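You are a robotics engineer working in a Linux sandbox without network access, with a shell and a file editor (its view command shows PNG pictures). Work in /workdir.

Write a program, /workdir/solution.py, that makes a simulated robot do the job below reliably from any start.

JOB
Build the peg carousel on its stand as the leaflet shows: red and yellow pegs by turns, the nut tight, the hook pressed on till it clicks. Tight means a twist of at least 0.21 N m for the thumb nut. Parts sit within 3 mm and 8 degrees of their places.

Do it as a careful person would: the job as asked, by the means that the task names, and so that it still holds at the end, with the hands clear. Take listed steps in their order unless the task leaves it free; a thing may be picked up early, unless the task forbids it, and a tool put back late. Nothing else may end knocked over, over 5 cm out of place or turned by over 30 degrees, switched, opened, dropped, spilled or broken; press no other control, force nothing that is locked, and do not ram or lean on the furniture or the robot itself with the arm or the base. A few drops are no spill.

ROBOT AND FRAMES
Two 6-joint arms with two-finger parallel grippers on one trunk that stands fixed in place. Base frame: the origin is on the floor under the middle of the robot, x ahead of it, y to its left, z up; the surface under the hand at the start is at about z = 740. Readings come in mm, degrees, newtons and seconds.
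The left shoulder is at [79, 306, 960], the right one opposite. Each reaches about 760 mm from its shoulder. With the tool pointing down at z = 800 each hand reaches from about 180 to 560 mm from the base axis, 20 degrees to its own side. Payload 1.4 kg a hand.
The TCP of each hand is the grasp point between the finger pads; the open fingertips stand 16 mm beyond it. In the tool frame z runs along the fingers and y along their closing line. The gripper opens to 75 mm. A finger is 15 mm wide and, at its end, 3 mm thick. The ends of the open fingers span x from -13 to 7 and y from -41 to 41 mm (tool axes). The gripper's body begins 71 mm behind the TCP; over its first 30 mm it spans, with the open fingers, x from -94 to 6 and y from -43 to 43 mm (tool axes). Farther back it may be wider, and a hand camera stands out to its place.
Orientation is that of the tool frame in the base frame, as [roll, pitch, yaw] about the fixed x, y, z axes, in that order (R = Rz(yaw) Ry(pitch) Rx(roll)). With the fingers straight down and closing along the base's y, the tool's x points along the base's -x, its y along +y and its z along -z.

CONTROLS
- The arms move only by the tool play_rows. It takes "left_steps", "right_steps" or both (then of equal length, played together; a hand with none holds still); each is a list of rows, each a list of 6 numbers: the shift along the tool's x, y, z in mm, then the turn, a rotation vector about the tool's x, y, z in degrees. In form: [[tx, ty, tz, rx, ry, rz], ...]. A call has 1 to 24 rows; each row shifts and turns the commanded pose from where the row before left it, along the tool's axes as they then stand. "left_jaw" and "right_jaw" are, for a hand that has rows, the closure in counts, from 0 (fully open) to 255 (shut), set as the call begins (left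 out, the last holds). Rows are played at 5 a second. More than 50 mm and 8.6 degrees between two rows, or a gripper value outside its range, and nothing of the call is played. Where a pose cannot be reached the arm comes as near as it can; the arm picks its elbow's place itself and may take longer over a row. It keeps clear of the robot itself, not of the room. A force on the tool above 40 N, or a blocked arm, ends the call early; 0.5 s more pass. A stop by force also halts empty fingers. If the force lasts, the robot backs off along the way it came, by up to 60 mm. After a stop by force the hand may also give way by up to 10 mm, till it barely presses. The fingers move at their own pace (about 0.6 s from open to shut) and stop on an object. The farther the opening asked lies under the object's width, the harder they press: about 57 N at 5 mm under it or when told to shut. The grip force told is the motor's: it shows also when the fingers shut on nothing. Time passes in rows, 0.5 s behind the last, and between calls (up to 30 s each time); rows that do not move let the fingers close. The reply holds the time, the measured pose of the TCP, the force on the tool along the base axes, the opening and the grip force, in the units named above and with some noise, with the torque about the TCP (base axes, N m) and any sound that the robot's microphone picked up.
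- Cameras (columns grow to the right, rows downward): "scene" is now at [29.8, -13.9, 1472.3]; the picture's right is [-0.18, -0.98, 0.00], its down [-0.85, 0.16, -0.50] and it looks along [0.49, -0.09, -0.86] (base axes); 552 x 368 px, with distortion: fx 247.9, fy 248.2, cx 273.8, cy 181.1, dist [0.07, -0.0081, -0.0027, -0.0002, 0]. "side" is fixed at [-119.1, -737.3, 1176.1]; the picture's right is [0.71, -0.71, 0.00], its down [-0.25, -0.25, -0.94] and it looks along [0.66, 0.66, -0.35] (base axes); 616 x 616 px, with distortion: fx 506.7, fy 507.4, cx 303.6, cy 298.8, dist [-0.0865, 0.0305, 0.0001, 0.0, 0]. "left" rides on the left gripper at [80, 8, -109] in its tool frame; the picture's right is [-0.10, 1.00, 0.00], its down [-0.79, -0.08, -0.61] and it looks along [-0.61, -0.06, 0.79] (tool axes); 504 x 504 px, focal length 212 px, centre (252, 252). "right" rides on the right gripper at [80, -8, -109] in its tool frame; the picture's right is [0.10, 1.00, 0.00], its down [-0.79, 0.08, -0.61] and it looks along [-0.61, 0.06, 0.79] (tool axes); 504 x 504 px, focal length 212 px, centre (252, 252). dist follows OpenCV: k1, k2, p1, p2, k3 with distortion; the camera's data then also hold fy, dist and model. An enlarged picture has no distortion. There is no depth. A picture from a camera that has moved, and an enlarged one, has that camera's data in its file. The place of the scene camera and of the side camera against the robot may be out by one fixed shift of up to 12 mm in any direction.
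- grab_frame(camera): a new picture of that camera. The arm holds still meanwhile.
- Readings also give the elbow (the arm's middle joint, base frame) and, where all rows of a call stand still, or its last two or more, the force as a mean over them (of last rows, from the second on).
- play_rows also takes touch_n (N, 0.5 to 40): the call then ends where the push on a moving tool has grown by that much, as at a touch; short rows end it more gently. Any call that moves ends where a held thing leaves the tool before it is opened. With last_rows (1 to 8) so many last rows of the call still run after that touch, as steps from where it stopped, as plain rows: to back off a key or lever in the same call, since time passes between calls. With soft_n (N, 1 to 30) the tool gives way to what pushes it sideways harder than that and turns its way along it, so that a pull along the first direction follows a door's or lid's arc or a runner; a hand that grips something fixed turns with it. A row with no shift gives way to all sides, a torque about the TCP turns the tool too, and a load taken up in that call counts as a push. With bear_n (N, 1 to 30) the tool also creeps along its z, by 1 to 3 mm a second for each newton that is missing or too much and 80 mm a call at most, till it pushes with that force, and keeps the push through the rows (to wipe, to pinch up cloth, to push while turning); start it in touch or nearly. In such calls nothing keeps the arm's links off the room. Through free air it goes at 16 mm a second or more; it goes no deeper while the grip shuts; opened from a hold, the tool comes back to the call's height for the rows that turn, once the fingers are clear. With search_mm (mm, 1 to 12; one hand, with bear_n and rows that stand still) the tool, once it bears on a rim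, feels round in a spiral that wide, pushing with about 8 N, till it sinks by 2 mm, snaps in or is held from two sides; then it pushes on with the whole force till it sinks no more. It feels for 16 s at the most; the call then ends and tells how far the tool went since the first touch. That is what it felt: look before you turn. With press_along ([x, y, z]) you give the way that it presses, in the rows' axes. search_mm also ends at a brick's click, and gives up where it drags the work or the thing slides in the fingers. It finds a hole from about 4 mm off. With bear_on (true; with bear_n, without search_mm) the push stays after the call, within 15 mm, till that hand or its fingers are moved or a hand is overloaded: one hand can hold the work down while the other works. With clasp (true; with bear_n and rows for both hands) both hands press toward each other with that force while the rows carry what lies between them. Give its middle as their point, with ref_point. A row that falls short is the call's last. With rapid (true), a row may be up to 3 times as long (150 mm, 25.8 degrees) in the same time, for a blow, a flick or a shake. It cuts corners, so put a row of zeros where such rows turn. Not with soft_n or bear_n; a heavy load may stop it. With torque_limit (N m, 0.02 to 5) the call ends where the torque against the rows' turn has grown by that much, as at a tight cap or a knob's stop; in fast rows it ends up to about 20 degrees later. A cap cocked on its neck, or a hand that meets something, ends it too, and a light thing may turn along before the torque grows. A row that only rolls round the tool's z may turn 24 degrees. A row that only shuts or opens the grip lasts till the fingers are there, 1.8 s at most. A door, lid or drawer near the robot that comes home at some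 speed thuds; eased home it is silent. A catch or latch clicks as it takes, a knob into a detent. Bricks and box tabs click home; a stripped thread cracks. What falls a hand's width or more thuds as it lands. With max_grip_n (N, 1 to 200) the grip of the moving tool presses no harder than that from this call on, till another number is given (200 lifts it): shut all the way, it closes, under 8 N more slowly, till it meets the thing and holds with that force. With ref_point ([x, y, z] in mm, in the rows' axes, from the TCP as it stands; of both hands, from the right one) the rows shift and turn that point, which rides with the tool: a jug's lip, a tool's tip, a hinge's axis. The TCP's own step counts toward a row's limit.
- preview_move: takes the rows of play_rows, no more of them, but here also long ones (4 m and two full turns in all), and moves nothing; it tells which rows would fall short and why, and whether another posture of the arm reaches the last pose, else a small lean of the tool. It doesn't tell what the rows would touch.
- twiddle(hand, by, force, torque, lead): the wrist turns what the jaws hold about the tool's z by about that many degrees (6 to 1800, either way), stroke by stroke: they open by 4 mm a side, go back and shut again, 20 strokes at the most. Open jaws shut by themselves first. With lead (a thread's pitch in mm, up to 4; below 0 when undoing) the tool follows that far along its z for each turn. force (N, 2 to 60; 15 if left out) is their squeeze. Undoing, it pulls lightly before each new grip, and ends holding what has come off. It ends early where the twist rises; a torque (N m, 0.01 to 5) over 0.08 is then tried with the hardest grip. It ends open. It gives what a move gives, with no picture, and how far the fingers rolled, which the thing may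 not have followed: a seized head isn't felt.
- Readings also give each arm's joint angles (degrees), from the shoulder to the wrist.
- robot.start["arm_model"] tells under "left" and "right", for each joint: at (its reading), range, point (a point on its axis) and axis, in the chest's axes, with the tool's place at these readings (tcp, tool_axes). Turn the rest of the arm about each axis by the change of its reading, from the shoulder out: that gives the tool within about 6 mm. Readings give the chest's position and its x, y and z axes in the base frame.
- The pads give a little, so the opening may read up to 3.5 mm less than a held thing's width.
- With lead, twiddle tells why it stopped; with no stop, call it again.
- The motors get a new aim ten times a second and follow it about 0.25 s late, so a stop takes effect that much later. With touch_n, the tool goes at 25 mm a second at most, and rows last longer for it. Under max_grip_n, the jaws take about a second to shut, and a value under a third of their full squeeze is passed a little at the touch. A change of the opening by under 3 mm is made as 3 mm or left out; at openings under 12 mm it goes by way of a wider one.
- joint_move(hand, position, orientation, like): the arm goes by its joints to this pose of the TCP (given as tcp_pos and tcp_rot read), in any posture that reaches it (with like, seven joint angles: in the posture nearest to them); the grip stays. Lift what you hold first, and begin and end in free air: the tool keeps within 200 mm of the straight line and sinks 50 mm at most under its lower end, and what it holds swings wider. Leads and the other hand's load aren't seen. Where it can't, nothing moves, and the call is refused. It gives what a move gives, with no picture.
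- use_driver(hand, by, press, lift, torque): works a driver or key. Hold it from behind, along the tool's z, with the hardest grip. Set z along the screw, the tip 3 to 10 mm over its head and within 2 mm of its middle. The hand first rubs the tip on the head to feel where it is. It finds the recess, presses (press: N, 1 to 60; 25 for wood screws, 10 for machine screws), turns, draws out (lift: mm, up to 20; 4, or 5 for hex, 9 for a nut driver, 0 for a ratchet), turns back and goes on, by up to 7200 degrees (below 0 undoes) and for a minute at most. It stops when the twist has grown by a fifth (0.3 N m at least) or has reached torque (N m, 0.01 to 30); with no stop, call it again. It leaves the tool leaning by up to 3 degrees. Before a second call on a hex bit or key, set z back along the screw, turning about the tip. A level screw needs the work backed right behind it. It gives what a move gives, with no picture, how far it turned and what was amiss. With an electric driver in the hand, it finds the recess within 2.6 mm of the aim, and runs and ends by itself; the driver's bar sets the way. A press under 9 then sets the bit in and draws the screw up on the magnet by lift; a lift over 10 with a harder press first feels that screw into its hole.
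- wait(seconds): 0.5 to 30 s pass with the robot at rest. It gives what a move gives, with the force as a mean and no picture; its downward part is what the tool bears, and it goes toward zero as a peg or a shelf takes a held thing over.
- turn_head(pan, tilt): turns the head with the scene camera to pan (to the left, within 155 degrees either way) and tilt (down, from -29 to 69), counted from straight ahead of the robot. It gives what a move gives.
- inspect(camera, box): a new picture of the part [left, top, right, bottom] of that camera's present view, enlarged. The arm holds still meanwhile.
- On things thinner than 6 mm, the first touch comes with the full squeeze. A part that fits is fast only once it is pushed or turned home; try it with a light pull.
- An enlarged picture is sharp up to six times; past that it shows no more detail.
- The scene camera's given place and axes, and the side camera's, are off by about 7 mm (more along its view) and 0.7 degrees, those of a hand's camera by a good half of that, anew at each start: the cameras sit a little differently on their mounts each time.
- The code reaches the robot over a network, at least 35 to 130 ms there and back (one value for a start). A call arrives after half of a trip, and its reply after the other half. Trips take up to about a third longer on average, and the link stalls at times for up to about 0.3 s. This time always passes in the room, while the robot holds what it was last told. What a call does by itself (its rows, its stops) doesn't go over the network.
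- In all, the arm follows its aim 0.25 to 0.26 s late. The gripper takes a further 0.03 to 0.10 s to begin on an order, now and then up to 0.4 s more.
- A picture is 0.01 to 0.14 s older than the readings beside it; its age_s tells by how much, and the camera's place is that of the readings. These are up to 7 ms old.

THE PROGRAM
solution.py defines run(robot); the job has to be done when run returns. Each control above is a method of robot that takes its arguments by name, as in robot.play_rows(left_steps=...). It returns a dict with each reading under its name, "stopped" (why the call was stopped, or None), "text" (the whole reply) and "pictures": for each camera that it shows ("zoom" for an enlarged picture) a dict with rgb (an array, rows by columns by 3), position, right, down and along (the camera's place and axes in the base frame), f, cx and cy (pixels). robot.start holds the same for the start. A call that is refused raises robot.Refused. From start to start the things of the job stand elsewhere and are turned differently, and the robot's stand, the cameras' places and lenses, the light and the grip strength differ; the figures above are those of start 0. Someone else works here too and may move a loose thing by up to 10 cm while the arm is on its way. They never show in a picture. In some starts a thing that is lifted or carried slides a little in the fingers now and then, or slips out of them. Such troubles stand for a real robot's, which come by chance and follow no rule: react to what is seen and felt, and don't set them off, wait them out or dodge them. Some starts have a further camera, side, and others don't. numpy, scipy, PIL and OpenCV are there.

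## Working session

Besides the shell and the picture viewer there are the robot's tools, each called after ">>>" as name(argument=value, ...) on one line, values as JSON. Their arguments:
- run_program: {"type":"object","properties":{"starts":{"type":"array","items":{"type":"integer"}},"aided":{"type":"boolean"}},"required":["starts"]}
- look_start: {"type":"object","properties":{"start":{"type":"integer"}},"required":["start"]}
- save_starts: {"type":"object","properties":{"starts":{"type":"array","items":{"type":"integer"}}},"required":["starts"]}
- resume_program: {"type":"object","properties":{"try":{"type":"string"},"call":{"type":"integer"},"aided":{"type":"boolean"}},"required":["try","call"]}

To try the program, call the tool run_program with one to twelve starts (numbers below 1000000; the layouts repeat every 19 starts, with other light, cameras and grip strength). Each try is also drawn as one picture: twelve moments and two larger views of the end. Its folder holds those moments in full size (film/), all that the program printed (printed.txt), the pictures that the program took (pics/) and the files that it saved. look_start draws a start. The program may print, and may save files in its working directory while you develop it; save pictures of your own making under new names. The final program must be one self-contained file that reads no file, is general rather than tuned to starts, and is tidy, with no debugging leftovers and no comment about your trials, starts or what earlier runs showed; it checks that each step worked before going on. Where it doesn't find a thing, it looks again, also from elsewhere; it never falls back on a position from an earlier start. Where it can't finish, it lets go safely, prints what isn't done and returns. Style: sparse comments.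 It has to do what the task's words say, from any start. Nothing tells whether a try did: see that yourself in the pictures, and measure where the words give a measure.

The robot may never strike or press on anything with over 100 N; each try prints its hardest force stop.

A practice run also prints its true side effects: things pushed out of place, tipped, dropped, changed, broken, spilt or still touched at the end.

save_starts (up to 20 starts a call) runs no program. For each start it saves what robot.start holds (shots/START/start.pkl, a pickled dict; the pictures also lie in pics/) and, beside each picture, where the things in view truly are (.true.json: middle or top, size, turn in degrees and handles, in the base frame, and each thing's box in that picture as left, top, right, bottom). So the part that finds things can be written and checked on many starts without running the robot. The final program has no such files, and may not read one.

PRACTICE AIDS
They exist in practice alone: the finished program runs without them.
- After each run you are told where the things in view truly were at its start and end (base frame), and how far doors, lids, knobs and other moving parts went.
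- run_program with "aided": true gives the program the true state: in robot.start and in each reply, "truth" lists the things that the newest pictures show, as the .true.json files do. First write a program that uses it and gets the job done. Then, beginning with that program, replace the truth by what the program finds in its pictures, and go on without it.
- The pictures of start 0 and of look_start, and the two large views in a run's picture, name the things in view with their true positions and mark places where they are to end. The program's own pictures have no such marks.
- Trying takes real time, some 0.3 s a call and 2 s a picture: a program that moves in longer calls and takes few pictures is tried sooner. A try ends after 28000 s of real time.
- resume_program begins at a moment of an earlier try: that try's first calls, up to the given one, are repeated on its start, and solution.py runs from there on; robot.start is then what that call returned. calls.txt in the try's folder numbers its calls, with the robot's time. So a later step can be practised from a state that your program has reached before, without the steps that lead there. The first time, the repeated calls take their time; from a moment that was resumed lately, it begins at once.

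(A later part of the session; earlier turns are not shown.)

```bash
cd /workdir; cat src/h_route.py
```

```text
# ---------------------------------------------------------------- plans

HOP, PASS, DETOUR, HAND_GAP, RACK_DROP = 1.3, 1.4, 6.0, 5.0, 8.0
OPENINGS = (20.0, 9.0)
COMPASS = rot(EZ, np.arange(0, 360, 22.5)) @ EX
EXITS = np.r_[[EZ], unit(COMPASS + 1.7 * EZ), unit(COMPASS + 0.7 * EZ), unit(COMPASS + 0.15 * EZ)]
STABLE = {'arm': [0], 'red': [1, 2], 'yellow': [1, 2], 'cover': [0], 'nut': [0], 'hook': [1, 2]}
SLANTS = [rot(EY, tilt) @ DOWN @ rot(EZ, roll) for tilt in range(0, 76, 15) for roll in range(0, 360 if tilt else 1, 20)]
SLOTS = np.array([pose(rot(EZ, yaw), [x, y, RACK_TOP]) for x in RACK_X for y in range(-330, -205, 15) for yaw in (90.0, 270.0)])


def hanging(T):
    return (T[..., 2, 3] > RACK_TOP - 3) & (T[..., 2, 3] < RACK_TOP + RACK_DROP + 1) & (T[..., 2, 2] > 0.9)


def steady(kind, T):
    """Whether a part stays as it is when it is let go on the mat."""
    return (T[..., 2, :3] @ np.array([rest[2, :3] for rest, _ in RESTS[kind]]).T).max(-1) > 0.99


class Leg:
    """What a hand does next with a part: fit it, stop with it on the mat, pass it on, or just take it and see."""

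    def __init__(self, cost=NEVER, h=0, g=0, action='take', target=None, detail=None):
        self.cost, self.hand, self.g, self.action, self.target, self.detail = cost, HANDS[h], g, action, target, detail

    def __lt__(self, other):
        return self.cost < other.cost


class Planner:
    """Judges tool poses by the arms' reach, by the room round them and by what has failed there."""

    def __init__(self, arms, world):
        self.arms, self.world, self.rng, self.failed = arms, world, np.random.default_rng(0), {hand: [] for hand in HANDS}

    def reach(self, hand, T, rise=0.0):
        """The cost of a hand's posture at tool poses, also when backed off and lifted."""
        cost = sum((1.2 * (unlike(T, X) < 1) for X in self.failed[hand]), np.zeros(len(T)))
        for X, weight in ((T, 1.0), (backed(T, LOOK_BACK), 0.2), (shifted(T, rise * EZ), 0.5)):
            k = np.flatnonzero(np.isfinite(cost))
            q, margin = self.arms[hand].joints(X[k])
            strain = 1.2 * np.exp(-np.maximum(margin, 0) / 8) + 0.5 * np.exp((26 - np.maximum(q[:, 2], 26)) / 20)
            cost[k] += np.where(margin > 2, weight * strain, NEVER)
            if X is T:
                cost += 0.1 * (q[:, 5] / 90) ** 2 + 0.6 * (1 + T[:, 2, 2])
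                fine = np.isfinite(cost)
                cost[fine] += np.where(self.world.wrist_room(hand, q[fine]) > 10, 0, NEVER)
        return cost

    def access(self, T, width, cloud):
        """The cost of the tight spots on the way to tool poses, and the opening to come with."""
        cost, opening = np.full(len(T), NEVER), width + OPENINGS[0]
        shut = np.minimum(gripper_room(T, width, cloud), 8.0)
        for extra, price in zip(OPENINGS, (0, 0.35)):
            room = np.minimum((floor_room(T, width + extra) + self.world.slack) * 2 + 1, shut)
            for back in (0, 8, 20, 36, LOOK_BACK):
                todo = np.flatnonzero((room > 1.2) & (cost > price + 0.1))
                if len(todo):
                    room[todo] = np.minimum(room[todo], gripper_room(backed(T[todo], back), width[todo] + extra, cloud))
            new = np.where((room > 1.2) & (cost > price + 0.1), price + 1.5 * ((8 - room) / 7) ** 2, NEVER)
            cost, opening = np.minimum(cost, new), np.where(new < cost, width + extra, opening)
        fine = np.flatnonzero(np.isfinite(cost))
        if len(fine):
            cost[fine] += 0.7 * (least(SIGHT_FIELD, T[fine], cloud[::2], SIGHT.points) < 0)
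        return cost, opening

    def exits(self, part, cloud):
        """The shifts that take a lying part clear without catching on anything, the steepest first."""
        steps, found = np.arange(0, 76, 5.0), []
        for way in EXITS:
            room = part_room(part.kind, shifted(np.array([part.T] * len(steps)), steps[:, None] * way), cloud)
            clear = (room > 8) & (steps >= 30)
            end = clear.argmax() if clear.any() else len(steps) - 1
            if room[:end + 1].min() > min(room[0], 1.0) - 1.7 and room[end] > 3:
                found.append(way * steps[end])
                if way[2] == 1 or len(found) == 4:
                    break
        return found

    def lifts(self, part, T, width, cloud):
        """For each tool pose, the shift that takes the part clear, or zeros."""
        lifts = np.zeros((len(T), 3))
        for way in self.exits(part, cloud):
            k = np.flatnonzero(~lifts.any(1))
            for share in (0.3, 0.6, 1.0):
                k = k[gripper_room(shifted(T[k], share * way), width[k], cloud) > 0.5]
            lifts[k] = way
        return lifts

    def takes(self, part, cloud):
        """For each hand and grasp, the cost of taking a part up."""
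        grasps = GRASPS[part.kind]
        cost = Stops(self, grasps, part.T[None], 30, cloud).checked(0) + grasps.cost
        g = np.flatnonzero(np.isfinite(cost).any(0))
        T = part.T @ grasps.T[g]
        lifts = self.lifts(part, T, grasps.width[g], cloud)
        for h, hand in enumerate(HANDS):
            cost[h, g[~lifts.any(1) | (self.arms[hand].joints(shifted(T, lifts))[1] < 1)]] = NEVER
        return cost

    def spots(self, part, rests, cloud, count=100):
        """Free places on the mat or in the rack where a part may be put down, and a cost for each."""
        rng, n = self.rng, 1500
        T = pose(rot(EZ, rng.uniform(0, 360, n)), np.c_[rng.uniform(-170, 110, n), rng.uniform(-370, 370, n), np.zeros(n)])
        T = T @ np.array(rests)[np.arange(n) % len(rests)]
        T = np.concatenate([part.spots[~hanging(part.spots)], T])
        P = apply(T, block(*zip(part.shape.low, part.shape.high)))
        T = T[(floor_height(P - 8 * EX) == 0).all(1) & (floor_height(P) == 0).all(1) & (np.linalg.norm(P[..., :2], axis=2).min(1) > 105)]
        T = T[part_room(part.kind, T, cloud) > 12][:count]
        others = [p for p in self.world.loose() if p is not part]
        if part.kind in PEGS:
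            slots = SLOTS[part_room(part.kind, SLOTS, cloud_of([(HUB, STILL)] + [p.body for p in others])) > 10]
            T = np.r_[slots, shifted(slots[:len(slots) * (part.T is None)], RACK_DROP * EZ), T]
        apart = np.linalg.norm(apply(T, part.shape.centre)[:, None] - np.array([p.centre for p in others] + [ORIGIN]), axis=2)
        crowd = np.exp(-(apart / 70) ** 2).sum(1)
        return T, np.where(hanging(T), 0.3 * crowd + (T[:, 2, 3] - RACK_TOP) / 10, 1.5 * crowd + 2.0 * ~steady(part.kind, T))

    def lowest(self, arm):
        """Where a hand can let go of its part, whichever way up, with the least fall."""
        part, cloud = arm.held, self.world.cloud()
        rests = np.array([resting(part.kind, R @ arm.grip[:3, :3].T) for R in SLANTS])
        rests = shifted(rests, np.maximum(0.5 - floor_room(rests @ arm.grip, arm.width + OPENINGS[1]), 0)[:, None] * EZ)
        T, cost = self.spots(part, rests[~hanging(rests)], cloud, 500)
        cost += self.reach(arm.hand, T @ arm.grip, 30) + apply(T, part.shape.centre)[:, 2] / 12
        k = np.argsort(cost)[:120]
        cost = cost[k] + self.access(T[k] @ arm.grip, np.full(len(k), arm.width), cloud)[0]
        if not cost.min() < NEVER:
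            raise Trouble(f'there is no place for a {part.kind}')
        return T[k[cost.argmin()]]

    def meeting(self, left, right, cloud):
        """The cost and the pose of a part in the air at which both hands have it by these grasps."""
        wrists = unit(apply(left, -TOOL_OFFSET) - apply(right, -TOOL_OFFSET))
        ways = [unit([x, 1, z]) for x in (-0.5, 0, 0.5) for z in (-0.45, 0, 0.45)]
        R = np.concatenate([rot(way, np.arange(0.0, 360, 15)) @ swing(wrists, way) for way in ways])
        middle = apply(inv(self.world.kit), ORIGIN)[1]
        spots = np.array([[x, middle + y, z] for x in (-135, -70) for y in (-70, 0, 70) for z in (120, 170, 235)])
        X = pose(R, spots[:, None] - R @ (left[:3, 3] + right[:3, 3]) / 2).reshape(-1, 4, 4)
        cost = 0.3 * self.reach('left', X @ left) + 0.3 * self.reach('right', X @ right) + np.repeat(spots[:, 2] - 120, len(R)) / 250
        best = np.argsort(cost)[:150]
        best = best[np.isfinite(cost[best])]
        best = best[arms_apart('left', *(self.arms[hand].joints(X[best] @ T)[0] for hand, T in zip(HANDS, (left, right)))) > 8]
        for T in (left, backed(left, LOOK_BACK), right, backed(right, LOOK_BACK)):
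            best = best[np.minimum(gripper_room(X[best] @ T, 50, cloud), floor_room(X[best] @ T, 50)) > 16]
        return (cost[best[0]], X[best[0]]) if len(best) else (NEVER, None)


class Stops:
    """The cost of each hand and grasp at some poses of a part. Obstacles are looked at only when asked for."""

    def __init__(self, planner, grasps, poses, rise, cloud, wanted=True):
        self.planner, self.grasps, self.poses, self.cloud = planner, grasps, poses, cloud
        self.cost = np.full((len(poses), 2, len(grasps)), NEVER, np.float32)
        self.known = np.zeros((len(poses), len(grasps)), bool)
        n, g = np.nonzero((poses[:, 2, :3] @ grasps.T[:, :3, 2].T < -0.15) & wanted)
        T = poses[n] @ grasps.T[g]
        for h, hand in enumerate(HANDS):
            self.cost[n, h, g] = planner.reach(hand, T, np.broadcast_to(rise, (len(poses), 1))[n])
        n, g = np.nonzero(np.isfinite(self.cost).any(1))
        low = floor_room(poses[n] @ grasps.T[g], grasps.width[g] + OPENINGS[1]) < 0.1 - planner.world.slack
        self.cost[n[low], :, g[low]] = NEVER

    def check(self, n, g):
        n, g = np.unique(np.c_[n, g][~self.known[n, g]], axis=0).T
        if len(n):
            self.cost[n, :, g] += self.planner.access(self.poses[n] @ self.grasps.T[g], self.grasps.width[g], self.cloud)[0][:, None]
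            self.known[n, g] = True

    def checked(self, n):
        g = np.flatnonzero(np.isfinite(self.cost[n]).any(0))
        self.check(np.full(len(g), n), g)
        return self.cost[n]

    def best(self, start):
        """The least total cost, with its pose, hand and grasp."""
        for _ in range(30):
            total = (self.cost + start).ravel()
            order = np.flatnonzero(np.isfinite(total))
            if not len(order):
                break
            order = order[np.argsort(total[order])]
            n, h, g = np.unravel_index(order, self.cost.shape)
            done = self.known[n, g]
            k = done.argmax()
            if done[k] and total[order[k]] < total[order[0]] + 0.15:
                return total[order[k]], n[k], h[k], g[k]
            self.check(n[~done][:80], g[~done][:80])
        total = np.where(self.known[:, None], self.cost + start, NEVER)
        return (total.min(), *np.unravel_index(total.argmin(), total.shape))


class Route:
    """The ways of taking a part, lying or held, to one of some goal poses."""

    def __init__(self, planner, part, goals, holder=None):
        self.planner, self.part, self.goals, self.grasps = planner, part, goals, GRASPS[part.kind]
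        self.cloud = planner.world.cloud(part)
        if holder:
            self.grasps = self.grasps.with_grip(backed(holder.grip, 1.0), holder.width + 1.5, min(holder.grade, INTERIM))
            start = np.full((2, len(self.grasps)), NEVER)
            start[HANDS.index(holder.hand), -1] = 0
        else:
            start = planner.takes(part, self.cloud)
        rough = np.where(self.grasps.grade == ROUGH, start, NEVER)
        self.unsure = Leg(rough.min() + HOP + 2.2 + 1.5 * part.moves, *np.unravel_index(rough.argmin(), rough.shape))
        self.start = np.where(self.grasps.grade == ROUGH, NEVER, start)
        self.end, self.backs, self.hop = None, {}, HOP + 0.25 * max(part.moves - bool(holder), 0)

    def first_leg(self, aside=False):
        """The first leg of the cheapest way. A part that goes aside is only put down where it can be had later."""
        if not np.isfinite(self.start).any():
            return self.unsure
        part = self.part
        if aside:
            self.cloud = np.r_[self.cloud, CAROUSELS[part.kind]]
        drops = np.tile(DROPS[part.kind], len(self.goals))[:, None]
        goals = shifted(np.repeat(self.goals, len(DROPS[part.kind]), 0), drops * EZ)
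        self.end = Stops(self.planner, self.grasps, goals, HOVER[part.kind] - drops, self.planner.world.fitting_cloud(part), self.grasps.grade == SURE)
        self.end.cost += drops[..., None] / 25
        if aside:
            return min(self.by_stop(NEVER, 0.0), self.unsure)
        cost, n, h, g = self.end.best(self.start)
        best = Leg(cost, h, g, 'fit', n // len(DROPS[part.kind]), drops[n, 0])
        if best.cost > self.start.min() + self.hop + 0.6:
            best = min(best, self.by_stop(best.cost, 0.8))
        if best.cost > self.start.min() + PASS + 0.9 and part.kind not in ('nut', 'cover'):
            best = min(best, self.by_passing(best.cost))
        return min(best, self.unsure)

    def by_stop(self, limit, rack_cost):
        grasps, start, part = self.grasps, self.start, self.part
        rests = [RESTS[part.kind][n][0] for n in STABLE[part.kind]]
        if part.kind == 'arm':
            rests.append(max((T for T, _ in RESTS['arm']), key=lambda T: T[2, :3] @ part.lay[2, :3]))
        if part.T is None and not steady(part.kind, part.lay):
            rests.append(resting(part.kind, part.lay[:3, :3]))
        spots, crowding = self.planner.spots(part, rests, self.cloud)
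        crowding += rack_cost * hanging(spots)
        detour = DETOUR * (1 + hanging(spots) * (rack_cost > 0))
        onward = self.end.cost.min(0) + grasps.cost
        sparse = (np.arange(len(grasps)) % 3 == 0) & (grasps.cost < 1.2) & (grasps.grade != ROUGH)
        wanted = np.isfinite(start).any(0) & (start.min(0) < start.min() + 2) | np.isfinite(onward).any(0) & sparse
        middle = Stops(self.planner, grasps, spots, np.where(hanging(spots), HOVER['red'], 30)[:, None], self.cloud, wanted)
        bound = (middle.cost + start).min((1, 2)) + self.hop + crowding
        bound += np.minimum((middle.cost + onward).min((1, 2)), detour + middle.cost.min((1, 2)))
        best, order = Leg(limit), np.argsort(bound)
        level = hanging(spots[order]) * (1 + (spots[order, 2, 3] > RACK_TOP + 3))
        for s in np.r_[order[level == 1][:4], order[level == 2][:4], order[level == 0][:10]]:
            if bound[s] < best.cost - 0.1:
                there = middle.checked(s)
                h, g = np.unravel_index((start + there).argmin(), there.shape)
                cost = start[h, g] + there[h, g] + self.hop + crowding[s] + min(self.end.best(there + grasps.cost)[0], detour[s] + there.min())
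                best = min(best, Leg(cost, h, g, 'stop', spots[s]))
        if best.action != 'stop':
            return Leg()
        part.spots = np.r_[[best.target], part.spots[:3]]
        return best

    def beside(self, g, wanted):
        """The cost of each wanted grasp while the other hand has the part by grasp g."""
        grasps, T = self.grasps, self.grasps.T[g]
        cost = np.full(len(grasps), NEVER)
        k = np.flatnonzero(wanted & (grasps.cost < 1.2) & (grasps.grade != ROUGH) & (grasps.T[:, :3, 2] @ T[:3, 2] < 0.45))
        k = k[::len(k) // 400 + 1]
        cloud = np.r_[gripper_cloud(T, grasps.width[g] + 6), gripper_cloud(backed(T, 25), grasps.width[g] + 12)[::3]]
        room = np.full(len(k), HAND_GAP + 10)
        for back in (0, 20, 45):
            todo = room > HAND_GAP
            room[todo] = np.minimum(room[todo], gripper_room(backed(grasps.T[k[todo]], back), grasps.width[k[todo]] + 14, cloud))
        cost[k] = np.where(room > HAND_GAP, grasps.cost[k] + ((HAND_GAP + 10 - room) / 10) ** 2, NEVER)
        return cost

    def handed_back(self, h):
        """For each grasp of the other hand, the cost of passing the part to hand h and fitting it."""
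        if h not in self.backs:
            grasps, mine = self.grasps, np.arange(2)[:, None] == h
            ends = grasps.varied(np.where(mine, self.end.cost.min(0) + grasps.cost, NEVER), 4)
            self.backs[h] = np.full(len(grasps), NEVER)
            for _, g in ends:
                fitting = self.end.best(np.where(mine & (unlike(grasps.T, grasps.T[g]) < 0.5), grasps.cost, NEVER))[0]
                self.backs[h] = np.minimum(self.backs[h], PASS + self.beside(g, True) + fitting)
        return self.backs[h]

    def laid_down(self):
        """For each grasp, about the cost of laying the part down, taking it anew and fitting it."""
        grasps, flat = self.grasps, False
        for n in STABLE[self.part.kind]:
            T = RESTS[self.part.kind][n][0] @ grasps.T
            flat |= (T[:, 2, 2] < -0.8) & (floor_room(T, grasps.width + OPENINGS[1]) > 1)
        return np.where(flat, self.end.best(np.where(flat, grasps.cost, NEVER))[0] + self.hop + 1.5 + DETOUR * self.part.passed, NEVER)

    def by_passing(self, limit):
        """Hand the part over. The other hand then fits it, lays it down or hands it back."""
        grasps, best = self.grasps, Leg(limit)
        onward, laid = self.end.cost.min(0), self.laid_down()
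        for h, g in grasps.varied(self.start, 7):
            base, there = self.start[h, g] + PASS, np.full(onward.shape, NEVER)
            for then, least_cost in (('fit', onward[1 - h].min()), ('lay', laid.min()), ('pass', PASS + onward[h].min())):
                if base + least_cost > best.cost - 0.4:
                    continue
                rest = np.where(np.isfinite(onward[1 - h]), 0, NEVER) if then == 'fit' else laid if then == 'lay' else self.handed_back(h)
                there[1 - h] = self.beside(g, np.isfinite(rest)) + rest
                for _ in range(4):
                    cost, taker = self.end.best(there)[::3] if then == 'fit' else (there.min(), there[1 - h].argmin())
                    if base + cost >= best.cost:
                        break
                    effort, X = self.planner.meeting(*grasps.T[[g, taker] if h == 0 else [taker, g]], self.cloud)
                    best = min(best, Leg(base + cost + effort, h, g, 'pass', X, taker))
                    if effort < 0.8:
                        break
                    there[:, unlike(grasps.T, grasps.T[taker]) < 1] = NEVER
        return best if best.action == 'pass' else Leg()


# ---------------------------------------------------------------- sliding a part that can't be grasped

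RUN_UP = 6.0
TIPS = both_fingers(rectangle((-5, 7), (0, 2.8), TIP), 0)
LEANS = np.array([rot(EZ, way) @ rot(EY, -tilt) @ DOWN @ rot(EZ, roll) for tilt in (0, 14, 28, 42, 52, 59)
                  for way in range(0, 360 if tilt else 1, 15) for roll in range(0, 360, 30 if tilt else 15)])


def strokes(part):
    """Yields a point for the fingertips, a way, and the part's pose after each 5 mm of that way.

    The cover is drawn along by its top, any other part is pushed from behind."""
    P = apply(part.T, SKINS[part.shape])
    middle, inertia = P.mean(0), P[:, :2].var(0).sum()
    for way in COMPASS:
        if part.kind == 'cover':
            for touch in apply(part.T, np.r_[circle(10.5, 15.3, 4), circle(32, 3.2, 6)]):
                yield touch, way, shifted(np.array([part.T] * 27), np.arange(27)[:, None] * 5 * way)
            continue
        for aside in np.array([0, -1, 1, -2, 2, -3, 3, -4.5, 4.5, -6, 6]) * np.sqrt(inertia) / 4:
            across = (P - middle) @ np.cross(EZ, way) - aside
            near = P[np.abs(across) < 4]
            if len(near) and across.min() < -3 and across.max() > 3:
                touch, poses = middle + aside * np.cross(EZ, way) + ((near - middle) @ way).min() * way, [part.T]
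                touch[2] = max(near[:, 2].min() + 1, floor_height(touch - RUN_UP * way) + 2.5, floor_height(touch) + 2.5)
                while len(poses) < 23 and gap(poses[-1], part.T)[1] < 80:
                    at, centre = apply(poses[-1] @ inv(part.T), np.array([touch, middle]))
                    lever = (at - centre) * [1, 1, 0]
                    turn = np.degrees(np.cross(lever, 5 * way)[2] / (inertia + lever @ lever))
                    poses.append(shifted(turned(poses[-1], rot(EZ, turn), at), 5 * way))
                yield touch, way, np.array(poses)


def stroke_room(T, run_up, shift, cloud):
    """The room that shut fingers have as they come, make a stroke and leave, for each pose at the first touch."""
    room = np.full(len(T), 8.0)
    for X in ([backed(shifted(T, end), back) for back in (0, 15, 35, LOOK_BACK) for end in (run_up, shift)]
              + [shifted(T, share * shift) for share in np.arange(0, 1, 7 / np.linalg.norm(shift))]):
        k = np.flatnonzero(room > 2)
        if len(k):
            room[k] = np.minimum(room[k], np.minimum(gripper_room(X[k], 0, cloud), 4 * floor_room(X[k], 0)))
    return room


def finger_stroke(planner, part, touch, way, length, cloud):
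    """The cheapest way for shut fingers to make a stroke: the cost, the hand and its pose at the first touch."""
    pushing = part.kind != 'cover'
    tips = TIPS @ np.swapaxes(LEANS, 1, 2)
    share = np.exp(tips @ (way * pushing - EZ) / 1.5)[..., None]
    T = pose(LEANS, touch - np.c_[((share * tips).sum(1) / share.sum(1))[:, :2], tips[..., 2].min(1)])
    run_up, own, early = -RUN_UP * way if pushing else 3 * EZ, cloud_of([part.body]), np.zeros(len(T))
    # Fingers that reach over a part meet it with their flanks, before their tips would.
    for _ in range(4 * pushing):
        early += 3 * (gripper_room(shifted(T, run_up - early[:, None] * way), 0, own) < 2.5)
    T = shifted(T, -early[:, None] * way)
    start, end = shifted(T, run_up), shifted(T, way * length)
    cost = np.array([planner.reach(hand, start, 20) + 0.5 * planner.reach(hand, end, 20) for hand in HANDS]) + early / 10
    k = np.flatnonzero(np.isfinite(cost).any(0))
    for back in (0, 15):
        k = k[gripper_room(backed(start[k], back), 0, own) > 1.0]
    room = stroke_room(T[k], run_up, way * length, cloud)
    if not (room > 2).any():
        return NEVER, None, None
    cost = np.where(room > 2, cost[:, k] + (8 - room) / 6, NEVER)
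    h, n = np.unravel_index(cost.argmin(), cost.shape)
    return cost[h, n], HANDS[h], T[k[n]]


def plan_slide(planner, part):
    """How to slide a part to where it can be grasped: a hand, its pose at the first touch and a shift; or None."""
    cloud, own = planner.world.cloud(part), SKINS[part.shape][::3]
    snug = min(part_room(part.kind, part.T[None], cloud)[0], 2)
    options, ends, costs = [], [], []
    for touch, way, poses in strokes(part):
        P = apply(poses, own)
        height = (P[..., 2] - floor_height(P)).min(1)
        inside = (P[..., :2] > [MAT_X[0] - 5, WORK_Y[0] + 20]).all((1, 2)) & (P[..., :2] < [WORK_X[1], WORK_Y[1] - 20]).all((1, 2))
        rub = snug - part_room(part.kind, poses, cloud)
        for n in {min(n, len(poses) - 1) for n in (4, 7, 11, 18, 26)}:
            if inside[n] and height[:n + 1].min() > min(height[0], 0) - 2:
                options.append((touch, way, 5.0 * n))
                ends.append(shifted(poses[n], -max(height[n] - height[0], 0) * EZ))
                costs.append(n / 30 + gap(poses[n], part.T)[1] / 60 + 3.0 * (rub[:n + 1].max() > 1.5))
    if not ends:
        return None
    grasps = GRASPS[part.kind]
    grasps = grasps[planner.rng.permutation(len(grasps))[:800]]
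    stops = Stops(planner, grasps, np.array(ends), 30, np.r_[cloud, CAROUSELS[part.kind]])
    worth = grasps.cost + 2.0 * (grasps.grade == ROUGH)
    shoulders = apply(inv(planner.world.kit), np.array(list(ARM_BASE.values())))
    awkward = np.abs(np.linalg.norm(apply(np.array([part.T] + ends), part.shape.centre)[:, None, :2] - shoulders[:, :2], axis=2).min(1) - 450)
    hopeless = DETOUR + awkward[1:] / 50 - np.array([length for *_, length in options]) / 100
    hopeless[awkward[1:] > max(awkward[0], 90)] = NEVER
    bound = costs + np.minimum((stops.cost + worth).min((1, 2)), hopeless)
    best = (NEVER, None)
    for s in np.argsort(bound):
        if bound[s] >= best[0] - 0.5:
            break
        cost = costs[s] + min((stops.checked(s) + worth).min(), hopeless[s])
        if cost < best[0] - 0.5:
            touch, way, length = options[s]
            effort, hand, T = finger_stroke(planner, part, touch, way, length, cloud)
            best = min(best, (cost + effort, (hand, T, way * length)), key=lambda b: b[0])
    note('slide', part.kind, '%.1f' % best[0], best[1] and (best[1][0], best[1][1][:3, 2], apply(inv(part.T) @ best[1][1], TIP * EZ), best[1][2]))  #DBG
    return best[1]
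```

```bash
cd /workdir; cat src/i_see.py
```

```text
# ---------------------------------------------------------------- looking and moving

PARK = {hand: np.array([side * 95, -10, 105, 80, 0, 0.0]) for hand, side in zip(HANDS, (1, -1))}
LIFTS = [np.zeros(6)] + [a * np.array(v) for a in (5, 10, 16, 24, 34) for v in ((0, -1, 0, 0.6, 0, 0), (0, -1.9, 1.5, 0.4, 0, 0))]
RISKY = 9.0
# A hand that watches looks past its fingertips.
GAZE = rot(EX, 15) @ EZ
POSTS = np.array([rot(EZ, yaw) @ rot(EY, -tilt) @ DOWN @ rot(EZ, roll) for yaw in range(0, 360, 15)
                  for tilt in range(15, 76, 15) for roll in range(-90, 91, 45)])
SEARCH_SPOTS = np.array([[x, y, 0.0] for x in (-110, 130) for y in (-380, -130, 130, 380)])


def ease(s):
    s = np.clip(s, 0, 1)
    return s * s * (3 - 2 * s)


def round_about(points, margin):
    return (np.reshape(points, (-1, 1, 3)) + block(*[(-margin, margin)] * 3)).reshape(-1, 3)


class Worker:
    """Surveys the table, looks with the hands and moves them about."""

    def __init__(self, robot):
        self.rig = Rig(robot)
        self.arms, self.mishaps = self.rig.arms, (Trouble, robot.Refused, ArithmeticError, LookupError, ValueError, cv2.error)
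        self.world = self.planner = self.scene = self.head = None
        self.last_seen, self.duds, self.streak, self.rescues = [], {kind: [] for kind in SHAPES}, 0, 0
        self.frame = np.array(robot.start['pictures']['scene']['rgb'].shape[1::-1])
        self.rng = np.random.default_rng(1)

    def other(self, arm):
        return self.arms[OTHER[arm.hand]]

    def begin(self):
        for hand, arm in self.arms.items():
            arm.follow(np.linspace(arm.q, PARK[hand], 17)[1:])
        for pan, tilt in ((0, 57), (20, 52), (-20, 52), (0, 45), (0, 65)):
            self.rig.call('turn_head', pan=pan, tilt=tilt)
            wide = self.rig.picture('scene', [0, 0, *self.frame])
            with contextlib.suppress(Trouble):
                self.rig.kit = find_kit(wide)
                break
        else:
            raise Trouble('the stand is not seen')
        self.scene = View(wide, inv(self.rig.kit) @ camera_pose(wide))
        white_balance(self.scene)
        self.survey()
        for arm in self.arms.values():
            self.calibrate(arm)

    def scene_view(self):
        """An enlarged picture of the whole work area from the head."""
        wide = self.rig.picture('scene', [0, 0, *self.frame])
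        uv = View(wide, self.scene.T).pixel(block(WORK_X, WORK_Y, (TABLE_Z, 80)))
        low, high, tile = np.maximum(uv.min(0), 0), np.minimum(uv.max(0), self.frame), np.array([120, 80])
        counts = np.ceil((high - low - tile) / (tile - 15)).astype(int) + 1
        corners = [np.linspace(a, b, n).astype(int) for a, b, n in zip(low, high - tile, counts)]
        tiles = [self.rig.picture('scene', [x, y, x + tile[0], y + tile[1]]) for x in corners[0] for y in corners[1]]
        others = self.world.bodies()[2:] if self.world else []
        view = View(mosaic(wide, tiles), self.scene.T, self.scene.gains, things=others)
        white_balance(view)
        for anew in (False, True):
            if anew:
                view.T = inv(find_kit(wide)) @ camera_pose(wide)
            support = fit_camera(view, [(STAND, STILL)], others, inv(view.T)[:3, 3], [(view.T, spread(8, 1))], [10, 6, 3, 2, 2])[1]
            note('scene', '%.2f' % support)  #DBG
            if support > 0.5:
                break
        self.scene = view
        return view

    def follow_kit(self):
        """Take note if the head sees that the kit's board has been shifted."""
        corners, head = rectangle(MAT_X, MAT_Y, 0), inv(self.rig.kit) @ self.head
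        rays = apply(inv(self.scene.T), corners) @ head[:3, :3].T
        seen = head[:3, 3] - rays * head[2, 3] / rays[:, 2:]
        note('board', (seen - corners)[:, :2].ravel())  #DBG
        if np.linalg.norm(seen - corners, axis=1).max() > 3:
            a, b = corners - corners.mean(0), seen - seen.mean(0)
            R = rot(EZ, np.degrees(np.arctan2(np.cross(a, b)[:, 2].sum(), (a * b).sum())))
            self.rig.kit = self.rig.kit @ pose(R, seen.mean(0) - R @ corners.mean(0))
            self.world.move_kit(self.rig.kit)
            for arm in self.arms.values():
                arm.cal.P[6:8, 6:8] += np.diag([25.0, 25.0])

    def survey(self):
        """Park the hands, check what is built and find all loose parts."""
        for arm in self.arms.values():
            self.park(arm)
        view = self.scene_view()
        if self.world is None:
            self.world, self.head = World(self.rig.kit, find_clutter(view)), self.rig.kit @ view.T
            self.planner = Planner(self.arms, self.world)
        self.follow_kit()
        world = self.world
        others = [b for b in world.built() if b[0] is not HUB]
        T, _, support = fit_body([view], HUB, world.hub, [(STILL, spread([1.5, 1.5, 0.05], [0.05, 0.05, 4]))], [8, 4, 2], others)
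        note('hub', to_vec(T), support)  #DBG
        if support[0] > 0.4:
            world.move_hub(T)
        doubtful = [p for p in world.parts if p.place and not p.fast and not self.shows(view, p)]
        before, world.parts = [p for p in world.parts if not p.place], [p for p in world.parts if p.place]
        self.find_loose(view, before)
        if doubtful:
            for part in doubtful:
                self.check(part)
            before += [p for p in doubtful if not p.place]
            world.parts = [p for p in world.parts if p.place]
            self.find_loose(view, before)
        note('survey', [(p.kind, p.centre.round().tolist(), len(p.rivals)) for p in world.parts if not p.place], view=view, bodies=world.bodies())  #DBG

    def find_loose(self, view, before):
        world, hidden = self.world, out_of_bounds(view, self.world.clutter)
        for kind, count in COUNTS.items():
            old, count = [p for p in before if p.kind == kind], count - sum(p.kind == kind for p in world.parts)
            found = find_parts(view, kind, count, world.bodies(), hidden, [p.lay for p in old], self.duds[kind])
            for part in found:
                part.moves = max((p.moves for p in old if np.linalg.norm(apply(p.lay, p.shape.centre) - part.centre) < 25), default=0)
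            # What the head doesn't see may be hidden, and is taken to be there till a hand has looked.
            unseen = [p for p in old if p.T is not None and all(np.linalg.norm(p.centre - new.centre) > 25 for new in found)
                      and not any(same_pose(kind, p.T, T) for T in self.duds[kind])]
            world.parts += (found + unseen)[:count]
        self.last_seen = before + self.last_seen

    def peek(self, spot):
        """Bring a hand to where it looks at a spot. Returns that hand, or None."""
        arm = self.arms[HANDS[int(apply(self.rig.kit, spot)[1] < 0)]]
        for tilt, roll in itertools.product((-15, 0, 15, 30), self.rng.permutation([-50, 0, 50])):
            q = self.outlook(arm, spot, 220, tilt, roll)
            if q is not None:
                self.park(self.other(arm))
                arm.jaw(75)
                self.travel(arm, q)
                self.look(arm)
                return arm
        return None

    def search(self, kinds):
        """Look with the hands for parts that the head doesn't see, first where one was last. Returns whether one was found."""
        world = self.world
        spots = [apply(p.lay, p.shape.centre) for p in self.last_seen if p.kind in kinds]
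        vacant = [spot for n, spot in enumerate(spots) if all(np.linalg.norm(spot - other) > 40 for other in spots[:n])]
        for spot in vacant[:3] + list(self.rng.permutation(SEARCH_SPOTS)):
            arm = self.peek(spot)
            if not arm:
                continue
            view = self.hand_view(arm, [92, 92, 412, 412])
            hidden = out_of_bounds(view, world.clutter)
            found = [part for kind in kinds for part in
                     find_parts(view, kind, COUNTS[kind] - sum(p.kind == kind for p in world.parts), world.bodies(), hidden,
                                [p.lay for p in self.last_seen if p.kind == kind][:6], self.duds[kind])
                     if balanced(*part.body, world.bodies())]
            note('search', spot.round(), [(p.kind, p.centre.round().tolist()) for p in found], view=view, bodies=[p.body for p in found])  #DBG
            if found:
                world.parts += found
                return True
        for kind in kinds:
            self.duds[kind].clear()
        return False

    def shows(self, view, part):
        """Whether the head sees a part in its place."""
        T, _, support = fit_body([view], part.shape, part.T, [(part.T, spread(1.5, 3))], [5, 2.5], self.world.bodies(part))
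        off = np.linalg.norm(view.pixel(apply(T, part.shape.corners)) - view.pixel(apply(part.T, part.shape.corners)), axis=1).max()
        note('shows', part.place, '%.1f px' % off, support)  #DBG
        return support[0] > 0.45 and off < 5

    def check(self, part):
        """Look at a built part with both hands."""
        eyes, across = [], ORIGIN
        for arm in self.arms.values():
            if self.watch(arm, apply(part.T, SKINS[part.shape][::20]), self.world.bodies(part), across):
                eyes.append(arm)
                across = part.centre - (arm.tool() @ arm.mount)[:3, 3]
        self.sits(part, eyes)
        for arm in eyes:
            self.park(arm)

    def caught(self, kind, T):
        """Whether the stud has hold of a part at a pose, so that lifting it would take the carousel along."""
        x, y, z = apply(inv(self.world.hub), T[:3, 3])
        return np.hypot(x, y) < 6 and (kind == 'nut' or kind == 'hook' and self.rig.clicks > 0) and -4 < z - STACK[kind] < 13

    def sits(self, part, eyes):
        """Whether a part sits in its place, as some hands see it. If not, it counts as loose again."""
        views = self.anchored(eyes, part.place, apply(part.T, part.shape.corners), [part.body], part)
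        support, T, _ = self.locate(views, part.shape, part.T, doubt_of([1.5, 1.5, 2.5], 3), lambda _: self.world.bodies(part))
        off = offset_from(T, part.T, part.shape.centre)
        if part.kind not in ('arm', *PEGS):
            off[5] = 0
        note('sits', part.place, '%.2f' % support, off, views=views, bodies=[(part.shape, T)])  #DBG
        play = 1.4 if part.kind in (*PEGS, 'hook', 'nut') else 1.0
        if support > 0.5 and np.linalg.norm(off[:3]) < 2.0 * play and np.linalg.norm(off[3:]) < 5 * play:
            return True
        if self.caught(part.kind, T) and (support > 0.5 or part.fast):
            return True
        part.place, part.fast = None, False
        if support > 0.5:
            part.T = part.lay = T
        return False

    def socket(self, place):
        """The part that takes a peg, or None."""
        return next((p for p in self.world.parts if place and place[0] in PEGS and p.place == ('arm', place[1])), None)

    def anchored(self, eyes, place, points, hiding, *without):
        """Enlarged views of some points and of what bears a place, with their cameras put right against that."""
        world, base = self.world, self.socket(place)
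        if not place:
            return [self.zoom(arm, round_about(points, 10)) for arm in eyes]
        if base:
            shape, T, doubt = base.shape, base.T, doubt_of([0.7, 1.0, 0.4], [0.4, 0.4, 1.0], base.T)
        else:
            shape, T, doubt = HUB, world.hub, doubt_of([0.8, 0.8, 0.1], [0.1, 0.1, 2.0])
        views = [self.zoom(arm, round_about(np.r_[points, apply(T, shape.corners)], 6)) for arm in eyes]
        hiding = hiding + [b for b in world.bodies(base, *without) if b[0] is not HUB or base]
        support, X, fits = self.locate(views, shape, T, doubt, lambda _: hiding, 1.3)
        note('anchor', '%.2f' % support, offset_from(X, T, shape.centre), *[('%.2f %.1f' % f[1:], offset_from(f[0], X, shape.centre)[:3]) for f in fits])  #DBG
        if support > 0.4:
            for view, (seen, met, shown) in zip(views, fits):
                if met > 0.42 and shown > 0.3:
                    view.T = X @ inv(seen) @ view.T
            if base:
                base.T = X
            else:
                world.move_hub(X)
        return views

    def locate(self, views, shape, T, doubt, hiding, error=0.25):
        """The pose near T that suits all views best. Returns its edge support, the pose and each view's own fit."""
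        views, best = [view.shaded(shape.solids[0].colour) for view in views], (-NEVER, 0.0, T, [])
        for attempt in range(14 * bool(views)):
            jolt = self.rng.multivariate_normal(np.zeros(6), doubt) * (attempt >= len(views)) * (1 + attempt / 10)
            first = attempt % len(views)
            X, fits = fuse(views[first:] + views[:first], shape, T, doubt * (1 + 2 * jolt.any()),
                           nudged(T, jolt, apply(T, shape.centre)), hiding, error)
            fits, off = [fits[view] for view in views], offset_from(X, T, shape.centre)
            support, shown = np.array([fit[1:] for fit in fits]).T
            worth = shown @ (support - 0.4) - 0.004 * off @ np.linalg.solve(doubt, off)
            if worth > best[0] + 0.02:
                best = (worth, shown @ support / max(shown.sum(), 0.5), X, fits)
                weakest = support[shown > 0.3].min(initial=1)
            if weakest > 0.75 - attempt / 60:
                break
        return best[1:]

    def refit(self, part, views, info):
        """Fit a part's pose anew, if the views show it well enough."""
        views, px = [view.shaded(COLOURS[part.kind]) for view in views], window(views[-1], part.centre, 1)[2]
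        T, _, support = fit_body(views, part.shape, part.T, [(part.T, info)],
                                 np.clip(np.array([4, 2, 1]) * px, 2.5, 20), self.world.bodies(part))
        note('refit', part.kind, support, offset_from(T, part.T, part.shape.centre), view=views[-1], bodies=[(part.shape, T)])  #DBG
        if support[0] > 0.4:
            part.T = T
        return support[0] > 0.4

    # ---- hand cameras

    def hand_view(self, arm, box=None):
        other, held = self.other(arm), [(a.held.shape, a.load()) for a in self.arms.values() if a.held]
        return View(self.rig.picture(arm.hand, box), arm.tool() @ arm.mount, arm.gains, gripper_bodies(inv(arm.mount), arm.width),
                    gripper_bodies(other.tool(), other.width) + [(CAMERA, other.tool())], self.world.bodies() + held)

    def zoom(self, arm, points):
        """An enlarged picture of some points."""
        f, middle, full = arm.lens
        C = apply(inv(arm.tool() @ arm.mount), points)
        uv = np.clip(f * C[:, :2] / np.maximum(C[:, 2:], 1) + middle, 0, full)
        size = int(np.clip(np.ptp(uv, axis=0).max() + 8, full / 5, full))
        corner = np.clip((uv.min(0) + uv.max(0) - size) / 2, 0, full - size).astype(int)
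        return self.hand_view(arm, [*corner, *(corner + size)])

    def look(self, arm):
        """Find where a hand truly is from the stand in its picture. Returns whether enough of that was in view."""
        kit, world = self.rig.kit, self.world
        covariance = arm.cal.expect(arm.q, kit)
        view = self.hand_view(arm)
        arm.gains = white_balance(view)
        expected, sigma, tcp = view.T, np.sqrt(np.diag(covariance)), inv(arm.mount)[:3, 3]
        doubt = view.f * (np.linalg.norm(sigma[:3]) / 200 + np.radians(np.linalg.norm(sigma[3:])))
        reaches = [r for r in (22, 14, 9) if r < 2 * doubt] + [6, 4, 2.5]
        other, best = self.other(arm), (0.0, 0.0, None, None)
        blind = list(view.blind)  #DBG
        hiding = [p.body for p in world.loose()] + ([(other.held.shape, other.load())] if other.held else [])
        view.blind += [(arm.held.shape, inv(arm.grip @ arm.mount))] if arm.held else []
        for attempt in range(16):
            if attempt in (1, 5):
                covariance = arm.cal.expect(arm.q, kit, 2.0 if attempt == 1 else 4.0)
                reaches = [16, 10, 6, 4, 2.5] if attempt == 1 else [28, 18, 12, 6, 4, 2.5]
            jolt = self.rng.multivariate_normal(np.zeros(6), covariance) * (attempt > 1) * (1 + 0.05 * attempt)
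            view.T = nudged(expected, jolt, arm.tool()[:3, 3])
            info, support, count = fit_camera(view, world.built(), hiding, tcp, [(expected, np.linalg.inv(covariance))], reaches)
            off = offset_from(view.T, expected, tcp)
            worth = support - 0.003 * max(off @ np.linalg.solve(covariance, off) - 12, 0)
            if count > 40 and worth > best[0] - 0.02 * (attempt in (1, 5)):
                best = (worth, support, view.T, info)
            if best[0] > 0.68 or doubt < 12 and (count < 30 or attempt > 3 and (best[0] > 0.55 or count < 100)):
                break
        if best[0] > 0.5:
            arm.cal.learn(arm.q, kit, best[2] @ inv(arm.mount), best[3])
        view.T, view.blind = arm.tool() @ arm.mount, blind  #DBG
        note('look', arm.hand, 'sup %.2f %.2f n %d tries %d doubt %.0f' % (best[0], best[1], count, attempt, doubt), offset_from(view.T, expected, tcp), view=view, bodies=world.bodies())  #DBG
        if best[0] < 0.4 and count > 150:
            raise Trouble(f'the {arm.hand} camera does not find the stand')
        return best[0] > 0.5

    def fit_mount(self, arm):
        """The edge support and the camera's place on the hand, as the fingers in its picture have it."""
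        view = self.hand_view(arm, [162, 162, 342, 342])
        view.T, view.blind, view.others, view.things = arm.mount, [], [], []
        grey = view.image.mean(2)
        view.maps[DARK] = ramp(grey, *(np.percentile(grey, [60, 8]) @ [[0.7, 0.3], [0.3, 0.7]])).astype(np.float32)
        fingers, doubt, best = gripper_bodies(STILL, arm.width)[1:], np.array([2.5, 3, 5.5]), (0.0, arm.mount)
        for attempt in range(14):
            view.T = arm.mount @ pose(None, self.rng.normal(0, doubt) * (attempt > 0))
            support = fit_camera(view, fingers, [], ORIGIN, [(arm.mount, spread(doubt, 0.3, arm.mount))], [32, 24, 14, 8, 4, 3])[1]
            best = max(best, (support, view.T), key=lambda b: b[0])
            if best[0] > 0.86 - 0.02 * attempt and best[0] > 0.72:
                break
        view.T = best[1]  #DBG
        note('mount', arm.hand, to_vec(inv(arm.mount) @ view.T), '%.2f' % best[0], attempt, view=view, bodies=fingers)  #DBG
        return best

    def outlook(self, arm, spot, distance, tilt, roll=0.0):
        """The joints at which a hand's camera looks at a spot, or None."""
        way = spot - apply(inv(self.rig.kit), ARM_BASE[arm.hand])
        R = rot(EZ, np.degrees(np.arctan2(way[1], way[0]))) @ rot(EY, -tilt) @ DOWN @ rot(EZ, roll)
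        q, margin = arm.joints(pose(R, spot - R @ arm.mount[:3, 2] * distance))
        return q if margin > 3 and self.room(arm, q[None])[0] > 14 else None

    def calibrate(self, arm):
        side = 1 if arm.hand == 'left' else -1
        if arm.width < 74:
            arm.jaw(75)
        best = (0.0, arm.mount)
        for x, y, tilt in ((-70, 510, -5), (-120, 500, -15), (20, 520, 0), (-70, 560, 10), (190, 250, 5), (-100, 200, 0), (0, 300, 10)):
            q = self.outlook(arm, np.array([x, side * y, TABLE_Z]), 190, tilt)
            if q is not None and best[0] < 0.72:
                self.travel(arm, q)
                best = max(best, self.fit_mount(arm), key=lambda b: b[0])
        arm.mount = best[1]
        located = 0
        for y, distance, tilt, roll in ((40, 230, 5, 0), (130, 190, 25, 60), (130, 190, 10, -60), (0, 170, 30, 0), (200, 200, 0, 0), (0, 260, 15, 0)):
            q = self.outlook(arm, np.array([-30, side * y, 40]), distance, tilt, roll)
            if q is not None and located < 3:
                with contextlib.suppress(Trouble):
                    self.travel(arm, q)
                    located += self.look(arm)
        if not located:
            raise Trouble(f'the {arm.hand} camera does not find the stand')
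        self.park(arm)

    def watch(self, arm, points, hiding, across):
        """Bring a free hand to where it sees some points from the side, crosswise to a way. Returns whether it could."""
        rays = POSTS @ arm.mount[:3, :3] @ GAZE
        n = np.repeat(np.flatnonzero((rays[:, 2] < -0.22) & (rays[:, 2] > -0.75)), 3)
        rays, distance = rays[n], np.resize([280.0, 360, 450], len(n))
        eyes = points.mean(0) - rays * distance[:, None]
        q, margin = arm.joints(pose(POSTS[n], eyes - POSTS[n] @ arm.mount[:3, 3]))
        cost = (distance / 250 + 8 * (rays[:, 2] + 0.42) ** 2 + 2.5 * (unit(rays * [1, 1, 0]) @ unit(across * [1, 1, 0])) ** 2
                + np.exp(-np.maximum(margin, 0) / 10) + np.abs(q - arm.q).max(1) / 200)
        links = link_points(arm.hand, q)[:, 2:]
        fine = (margin > 6) & ((links[..., 0] > 230) | (np.abs(links[..., 1]) > 280)).all(1)
        order = [n for n in np.argsort(cost) if fine[n]][:250]
        other, ranked = self.other(arm), []
        hiding = hiding + gripper_bodies(other.tool(), other.width) + [(CAMERA, other.tool())]
        for n in np.array(order)[self.room(arm, q[order]) > 19][:70] if order else ():
            if len(ranked) < 3 or cost[n] < min(ranked)[0]:
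                hidden = [shape.hides(apply(inv(T), points), apply(inv(T), eyes[n]), 0) for shape, T in hiding]
                hidden += [solid.hides(points, eyes[n]) for solid in self.world.clutter]
                ranked.append((cost[n] + 5 * np.any(hidden, 0).mean(), n))
        for _, n in sorted(ranked)[:3]:
            note('watch', arm.hand, '%.1f %.1f' % (_, cost[n]), rays[n], distance[n], unit(across))  #DBG
            with contextlib.suppress(Trouble):
                self.travel(arm, q[n])
                self.look(arm)
                return True
        return False

    # ---- free motion

    def room(self, arm, path):
        """The room that a hand and its load have at joint positions."""
        T, cloud, other = arm.tool(path), self.world.cloud(), self.other(arm)
        cloud = np.r_[cloud, gripper_cloud(other.tool(), other.width)]
        if other.held:
            cloud = np.r_[cloud, cloud_of([(other.held.shape, other.load())], 2.0)]
        room = [gripper_room(T, arm.width, cloud), floor_room(T, arm.width), self.world.wrist_room(arm.hand, path),
                arms_apart(arm.hand, path, other.q)]
        if arm.held:
            X = T @ inv(arm.grip)
            P = apply(X, arm.held.shape.corners)
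            room += [part_room(arm.held.kind, X, cloud), (P[..., 2] - floor_height(P)).min(1)]
        return np.min(room, 0)

    def escapes(self, arm, q):
        """Straight ways from joint positions to where there is more room, the best first."""
        T, steps = arm.tool(q), np.arange(0, 99, 7.0)
        ways = np.r_[[EZ if arm.held else -T[:3, 2], -T[:3, 2]], EXITS, unit(COMPASS - 0.2 * EZ)]
        paths, margin = arm.joints(shifted(np.tile(T, (len(ways), len(steps), 1, 1)), ways[:, None] * steps[:, None]))
        room = self.room(arm, paths.reshape(-1, 6)).reshape(margin.shape)
        tightest = np.minimum.accumulate(np.where(margin > min(margin[0, 0], 0) - 0.5, room, -NEVER), 1)
        worth = np.minimum(room, 30) - steps / 20 - np.maximum(min(room[0, 0], 12) - tightest, 0)
        worth[tightest < min(room[0, 0] - 1.5, 4)] = -NEVER
        worth[:, 0], found = -NEVER, []
        worth[0] += 6
        while len(found) < 2 and worth.max() > min(room[0, 0], 30):
            n, last = np.unravel_index(worth.argmax(), worth.shape)
            found.append(paths[n, :last + 1])
            worth[angle(ways, ways[n]) < 45] = -NEVER
        return found

    def wriggles(self, arm, q):
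        """A way round corners from joint positions up into the open, if there is one."""
        shifts = np.moveaxis(np.mgrid[-13:14, -13:14, -2:13], 0, -1) * 7.0
        paths, margin = arm.joints(shifted(np.tile(arm.tool(q), (*shifts.shape[:3], 1, 1)), shifts))
        cell, room = (13, 13, 2), np.full(margin.shape, -NEVER)
        fine = margin >= min(margin[cell], 0)
        room[fine] = self.room(arm, paths[fine])
        price = np.where(room > min(room[cell] - 0.5, 2), 1 + np.maximum(9 - room, 0) ** 2 / 4, NEVER)
        left = np.where((room > 14) & (shifts[..., 2] == shifts[..., 2].max()), 0, NEVER)
        for _ in range(50):
            left = np.minimum(left, minimum_filter(left, 3, mode='nearest') + price)
        path, steps = [q], np.mgrid[-1:2, -1:2, -1:2].reshape(3, -1).T
        while 0 < left[cell] < NEVER:
            near = np.clip(steps + cell, 0, np.array(left.shape) - 1)
            cell = tuple(near[left[tuple(near.T)].argmin()])
            path += [(path[-1] + paths[cell]) / 2, paths[cell]]
        return [np.array(path)] * (len(path) > 1)

    def way(self, arm, start, goal):
        """The joint path with the least lift that has room, and by how much it falls short of that."""
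        s = np.linspace(0, 1, 160)[:, None]
        best = (NEVER, None)
        for lift in LIFTS:
            along = ease((s - 0.12) / 0.76) if lift.any() else s
            path = start + (goal - start) * along + lift * ease(np.minimum(s, 1 - s) / 0.3)
            path = np.clip(path, np.minimum(LOW, np.minimum(start, goal)), np.maximum(HIGH, np.maximum(start, goal)))
            T = fk(arm.hand, path)
            step = to_vec(inv(T[:-1]) @ T[1:])
            length = np.r_[0, np.cumsum(np.maximum(np.linalg.norm(step[:, :3], axis=1), 5.5 * np.linalg.norm(step[:, 3:], axis=1)))]

            def at(distances):
                return np.array([np.interp(distances, length, joint) for joint in path.T]).T

            d = np.linspace(0, length[-1], int(length[-1] / 12) + 2)
            room = self.room(arm, at(d))
            wanted = np.minimum(14, np.minimum(room[0] + 0.2 * d, room[-1] + 0.2 * d[::-1]) - 1.5)
            short = (wanted - room).max() + RISKY * (room < np.minimum(wanted, 4) - 1.5).any()
            if short < best[0]:
                count = int(length[-1] / 30) + 3
                u = np.arange(1, count + 1) / count
                best = (short, at(length[-1] * (0.45 * u + 0.55 * ease(u))))
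            if short <= 0:
                break
        return best

    def route(self, arm, goal, ends):
        """Like way, but with the ends that a method finds, and if need be through a posture high over the table."""
        outs, ins = (ends(arm, q) + [q[None]] for q in (arm.q, goal))

        def easiest(pairs):
            found = (NEVER, None)
            for out, into in pairs:
                if found[0] > 0:
                    short, path = self.way(arm, out[-1], into[-1])
                    found = min(found, (short, np.r_[out[1:], path, into[-2::-1]]), key=lambda f: f[0])
            return found

        best = easiest(itertools.product(outs, ins))
        for middle in ((0.0, 95.0, 60.0), (-20.0, 110.0, 60.0), (10.0, 60.0, 70.0), (0.0, 60.0, 30.0)):
            via = np.r_[(arm.q[0] + goal[0]) / 2, middle, 0, (arm.q[5] + goal[5]) / 2][None]
            if best[0] > 0 and self.room(arm, via)[0] > 14:
                first, second = easiest((out, via) for out in outs), easiest((via, into) for into in ins)
                best = min(best, (max(first[0], second[0]), np.r_[first[1], second[1]]), key=lambda b: b[0])
        return best

    def travel(self, arm, goal):
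        if np.abs(goal - arm.q).max() < 0.3:
            return
        if (goal < LOW - 3).any() or (goal > HIGH + 3).any():
            raise Trouble('a pose is out of reach')
        short, path = self.way(arm, arm.q, goal)
        for enough, ends in ((0, self.escapes), (RISKY, self.wriggles)):
            if short > enough:
                short, path = min((short, path), self.route(arm, goal, ends), key=lambda b: b[0])
        note('travel', arm.hand, len(path), '%.1f' % short, goal.round())  #DBG
        if short > RISKY + 2 * np.clip(self.streak - 1, 0, 8):
            raise Trouble('no free way')
        path = np.r_[[arm.q], path, path[-1:]]
        try:
            arm.follow(path[1:])
            if np.abs(arm.q - np.clip(goal, LOW, HIGH)).max() > 4:
                raise Trouble(f'the {arm.hand} hand is held back')
        except Trouble:
            reached = max(np.abs(path - arm.q).sum(1).argmin(), 1)
            arm.follow(path[max(reached - 2, 0):reached][::-1])
            raise

    def park(self, arm):
        """Take a hand away from the work; if the other one is in its way, that goes first."""
        if np.abs(arm.q - PARK[arm.hand]).max() > 4:
            try:
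                self.travel(arm, PARK[arm.hand])
            except Trouble:
                for one in (self.other(arm), arm):
                    self.travel(one, PARK[one.hand])
```

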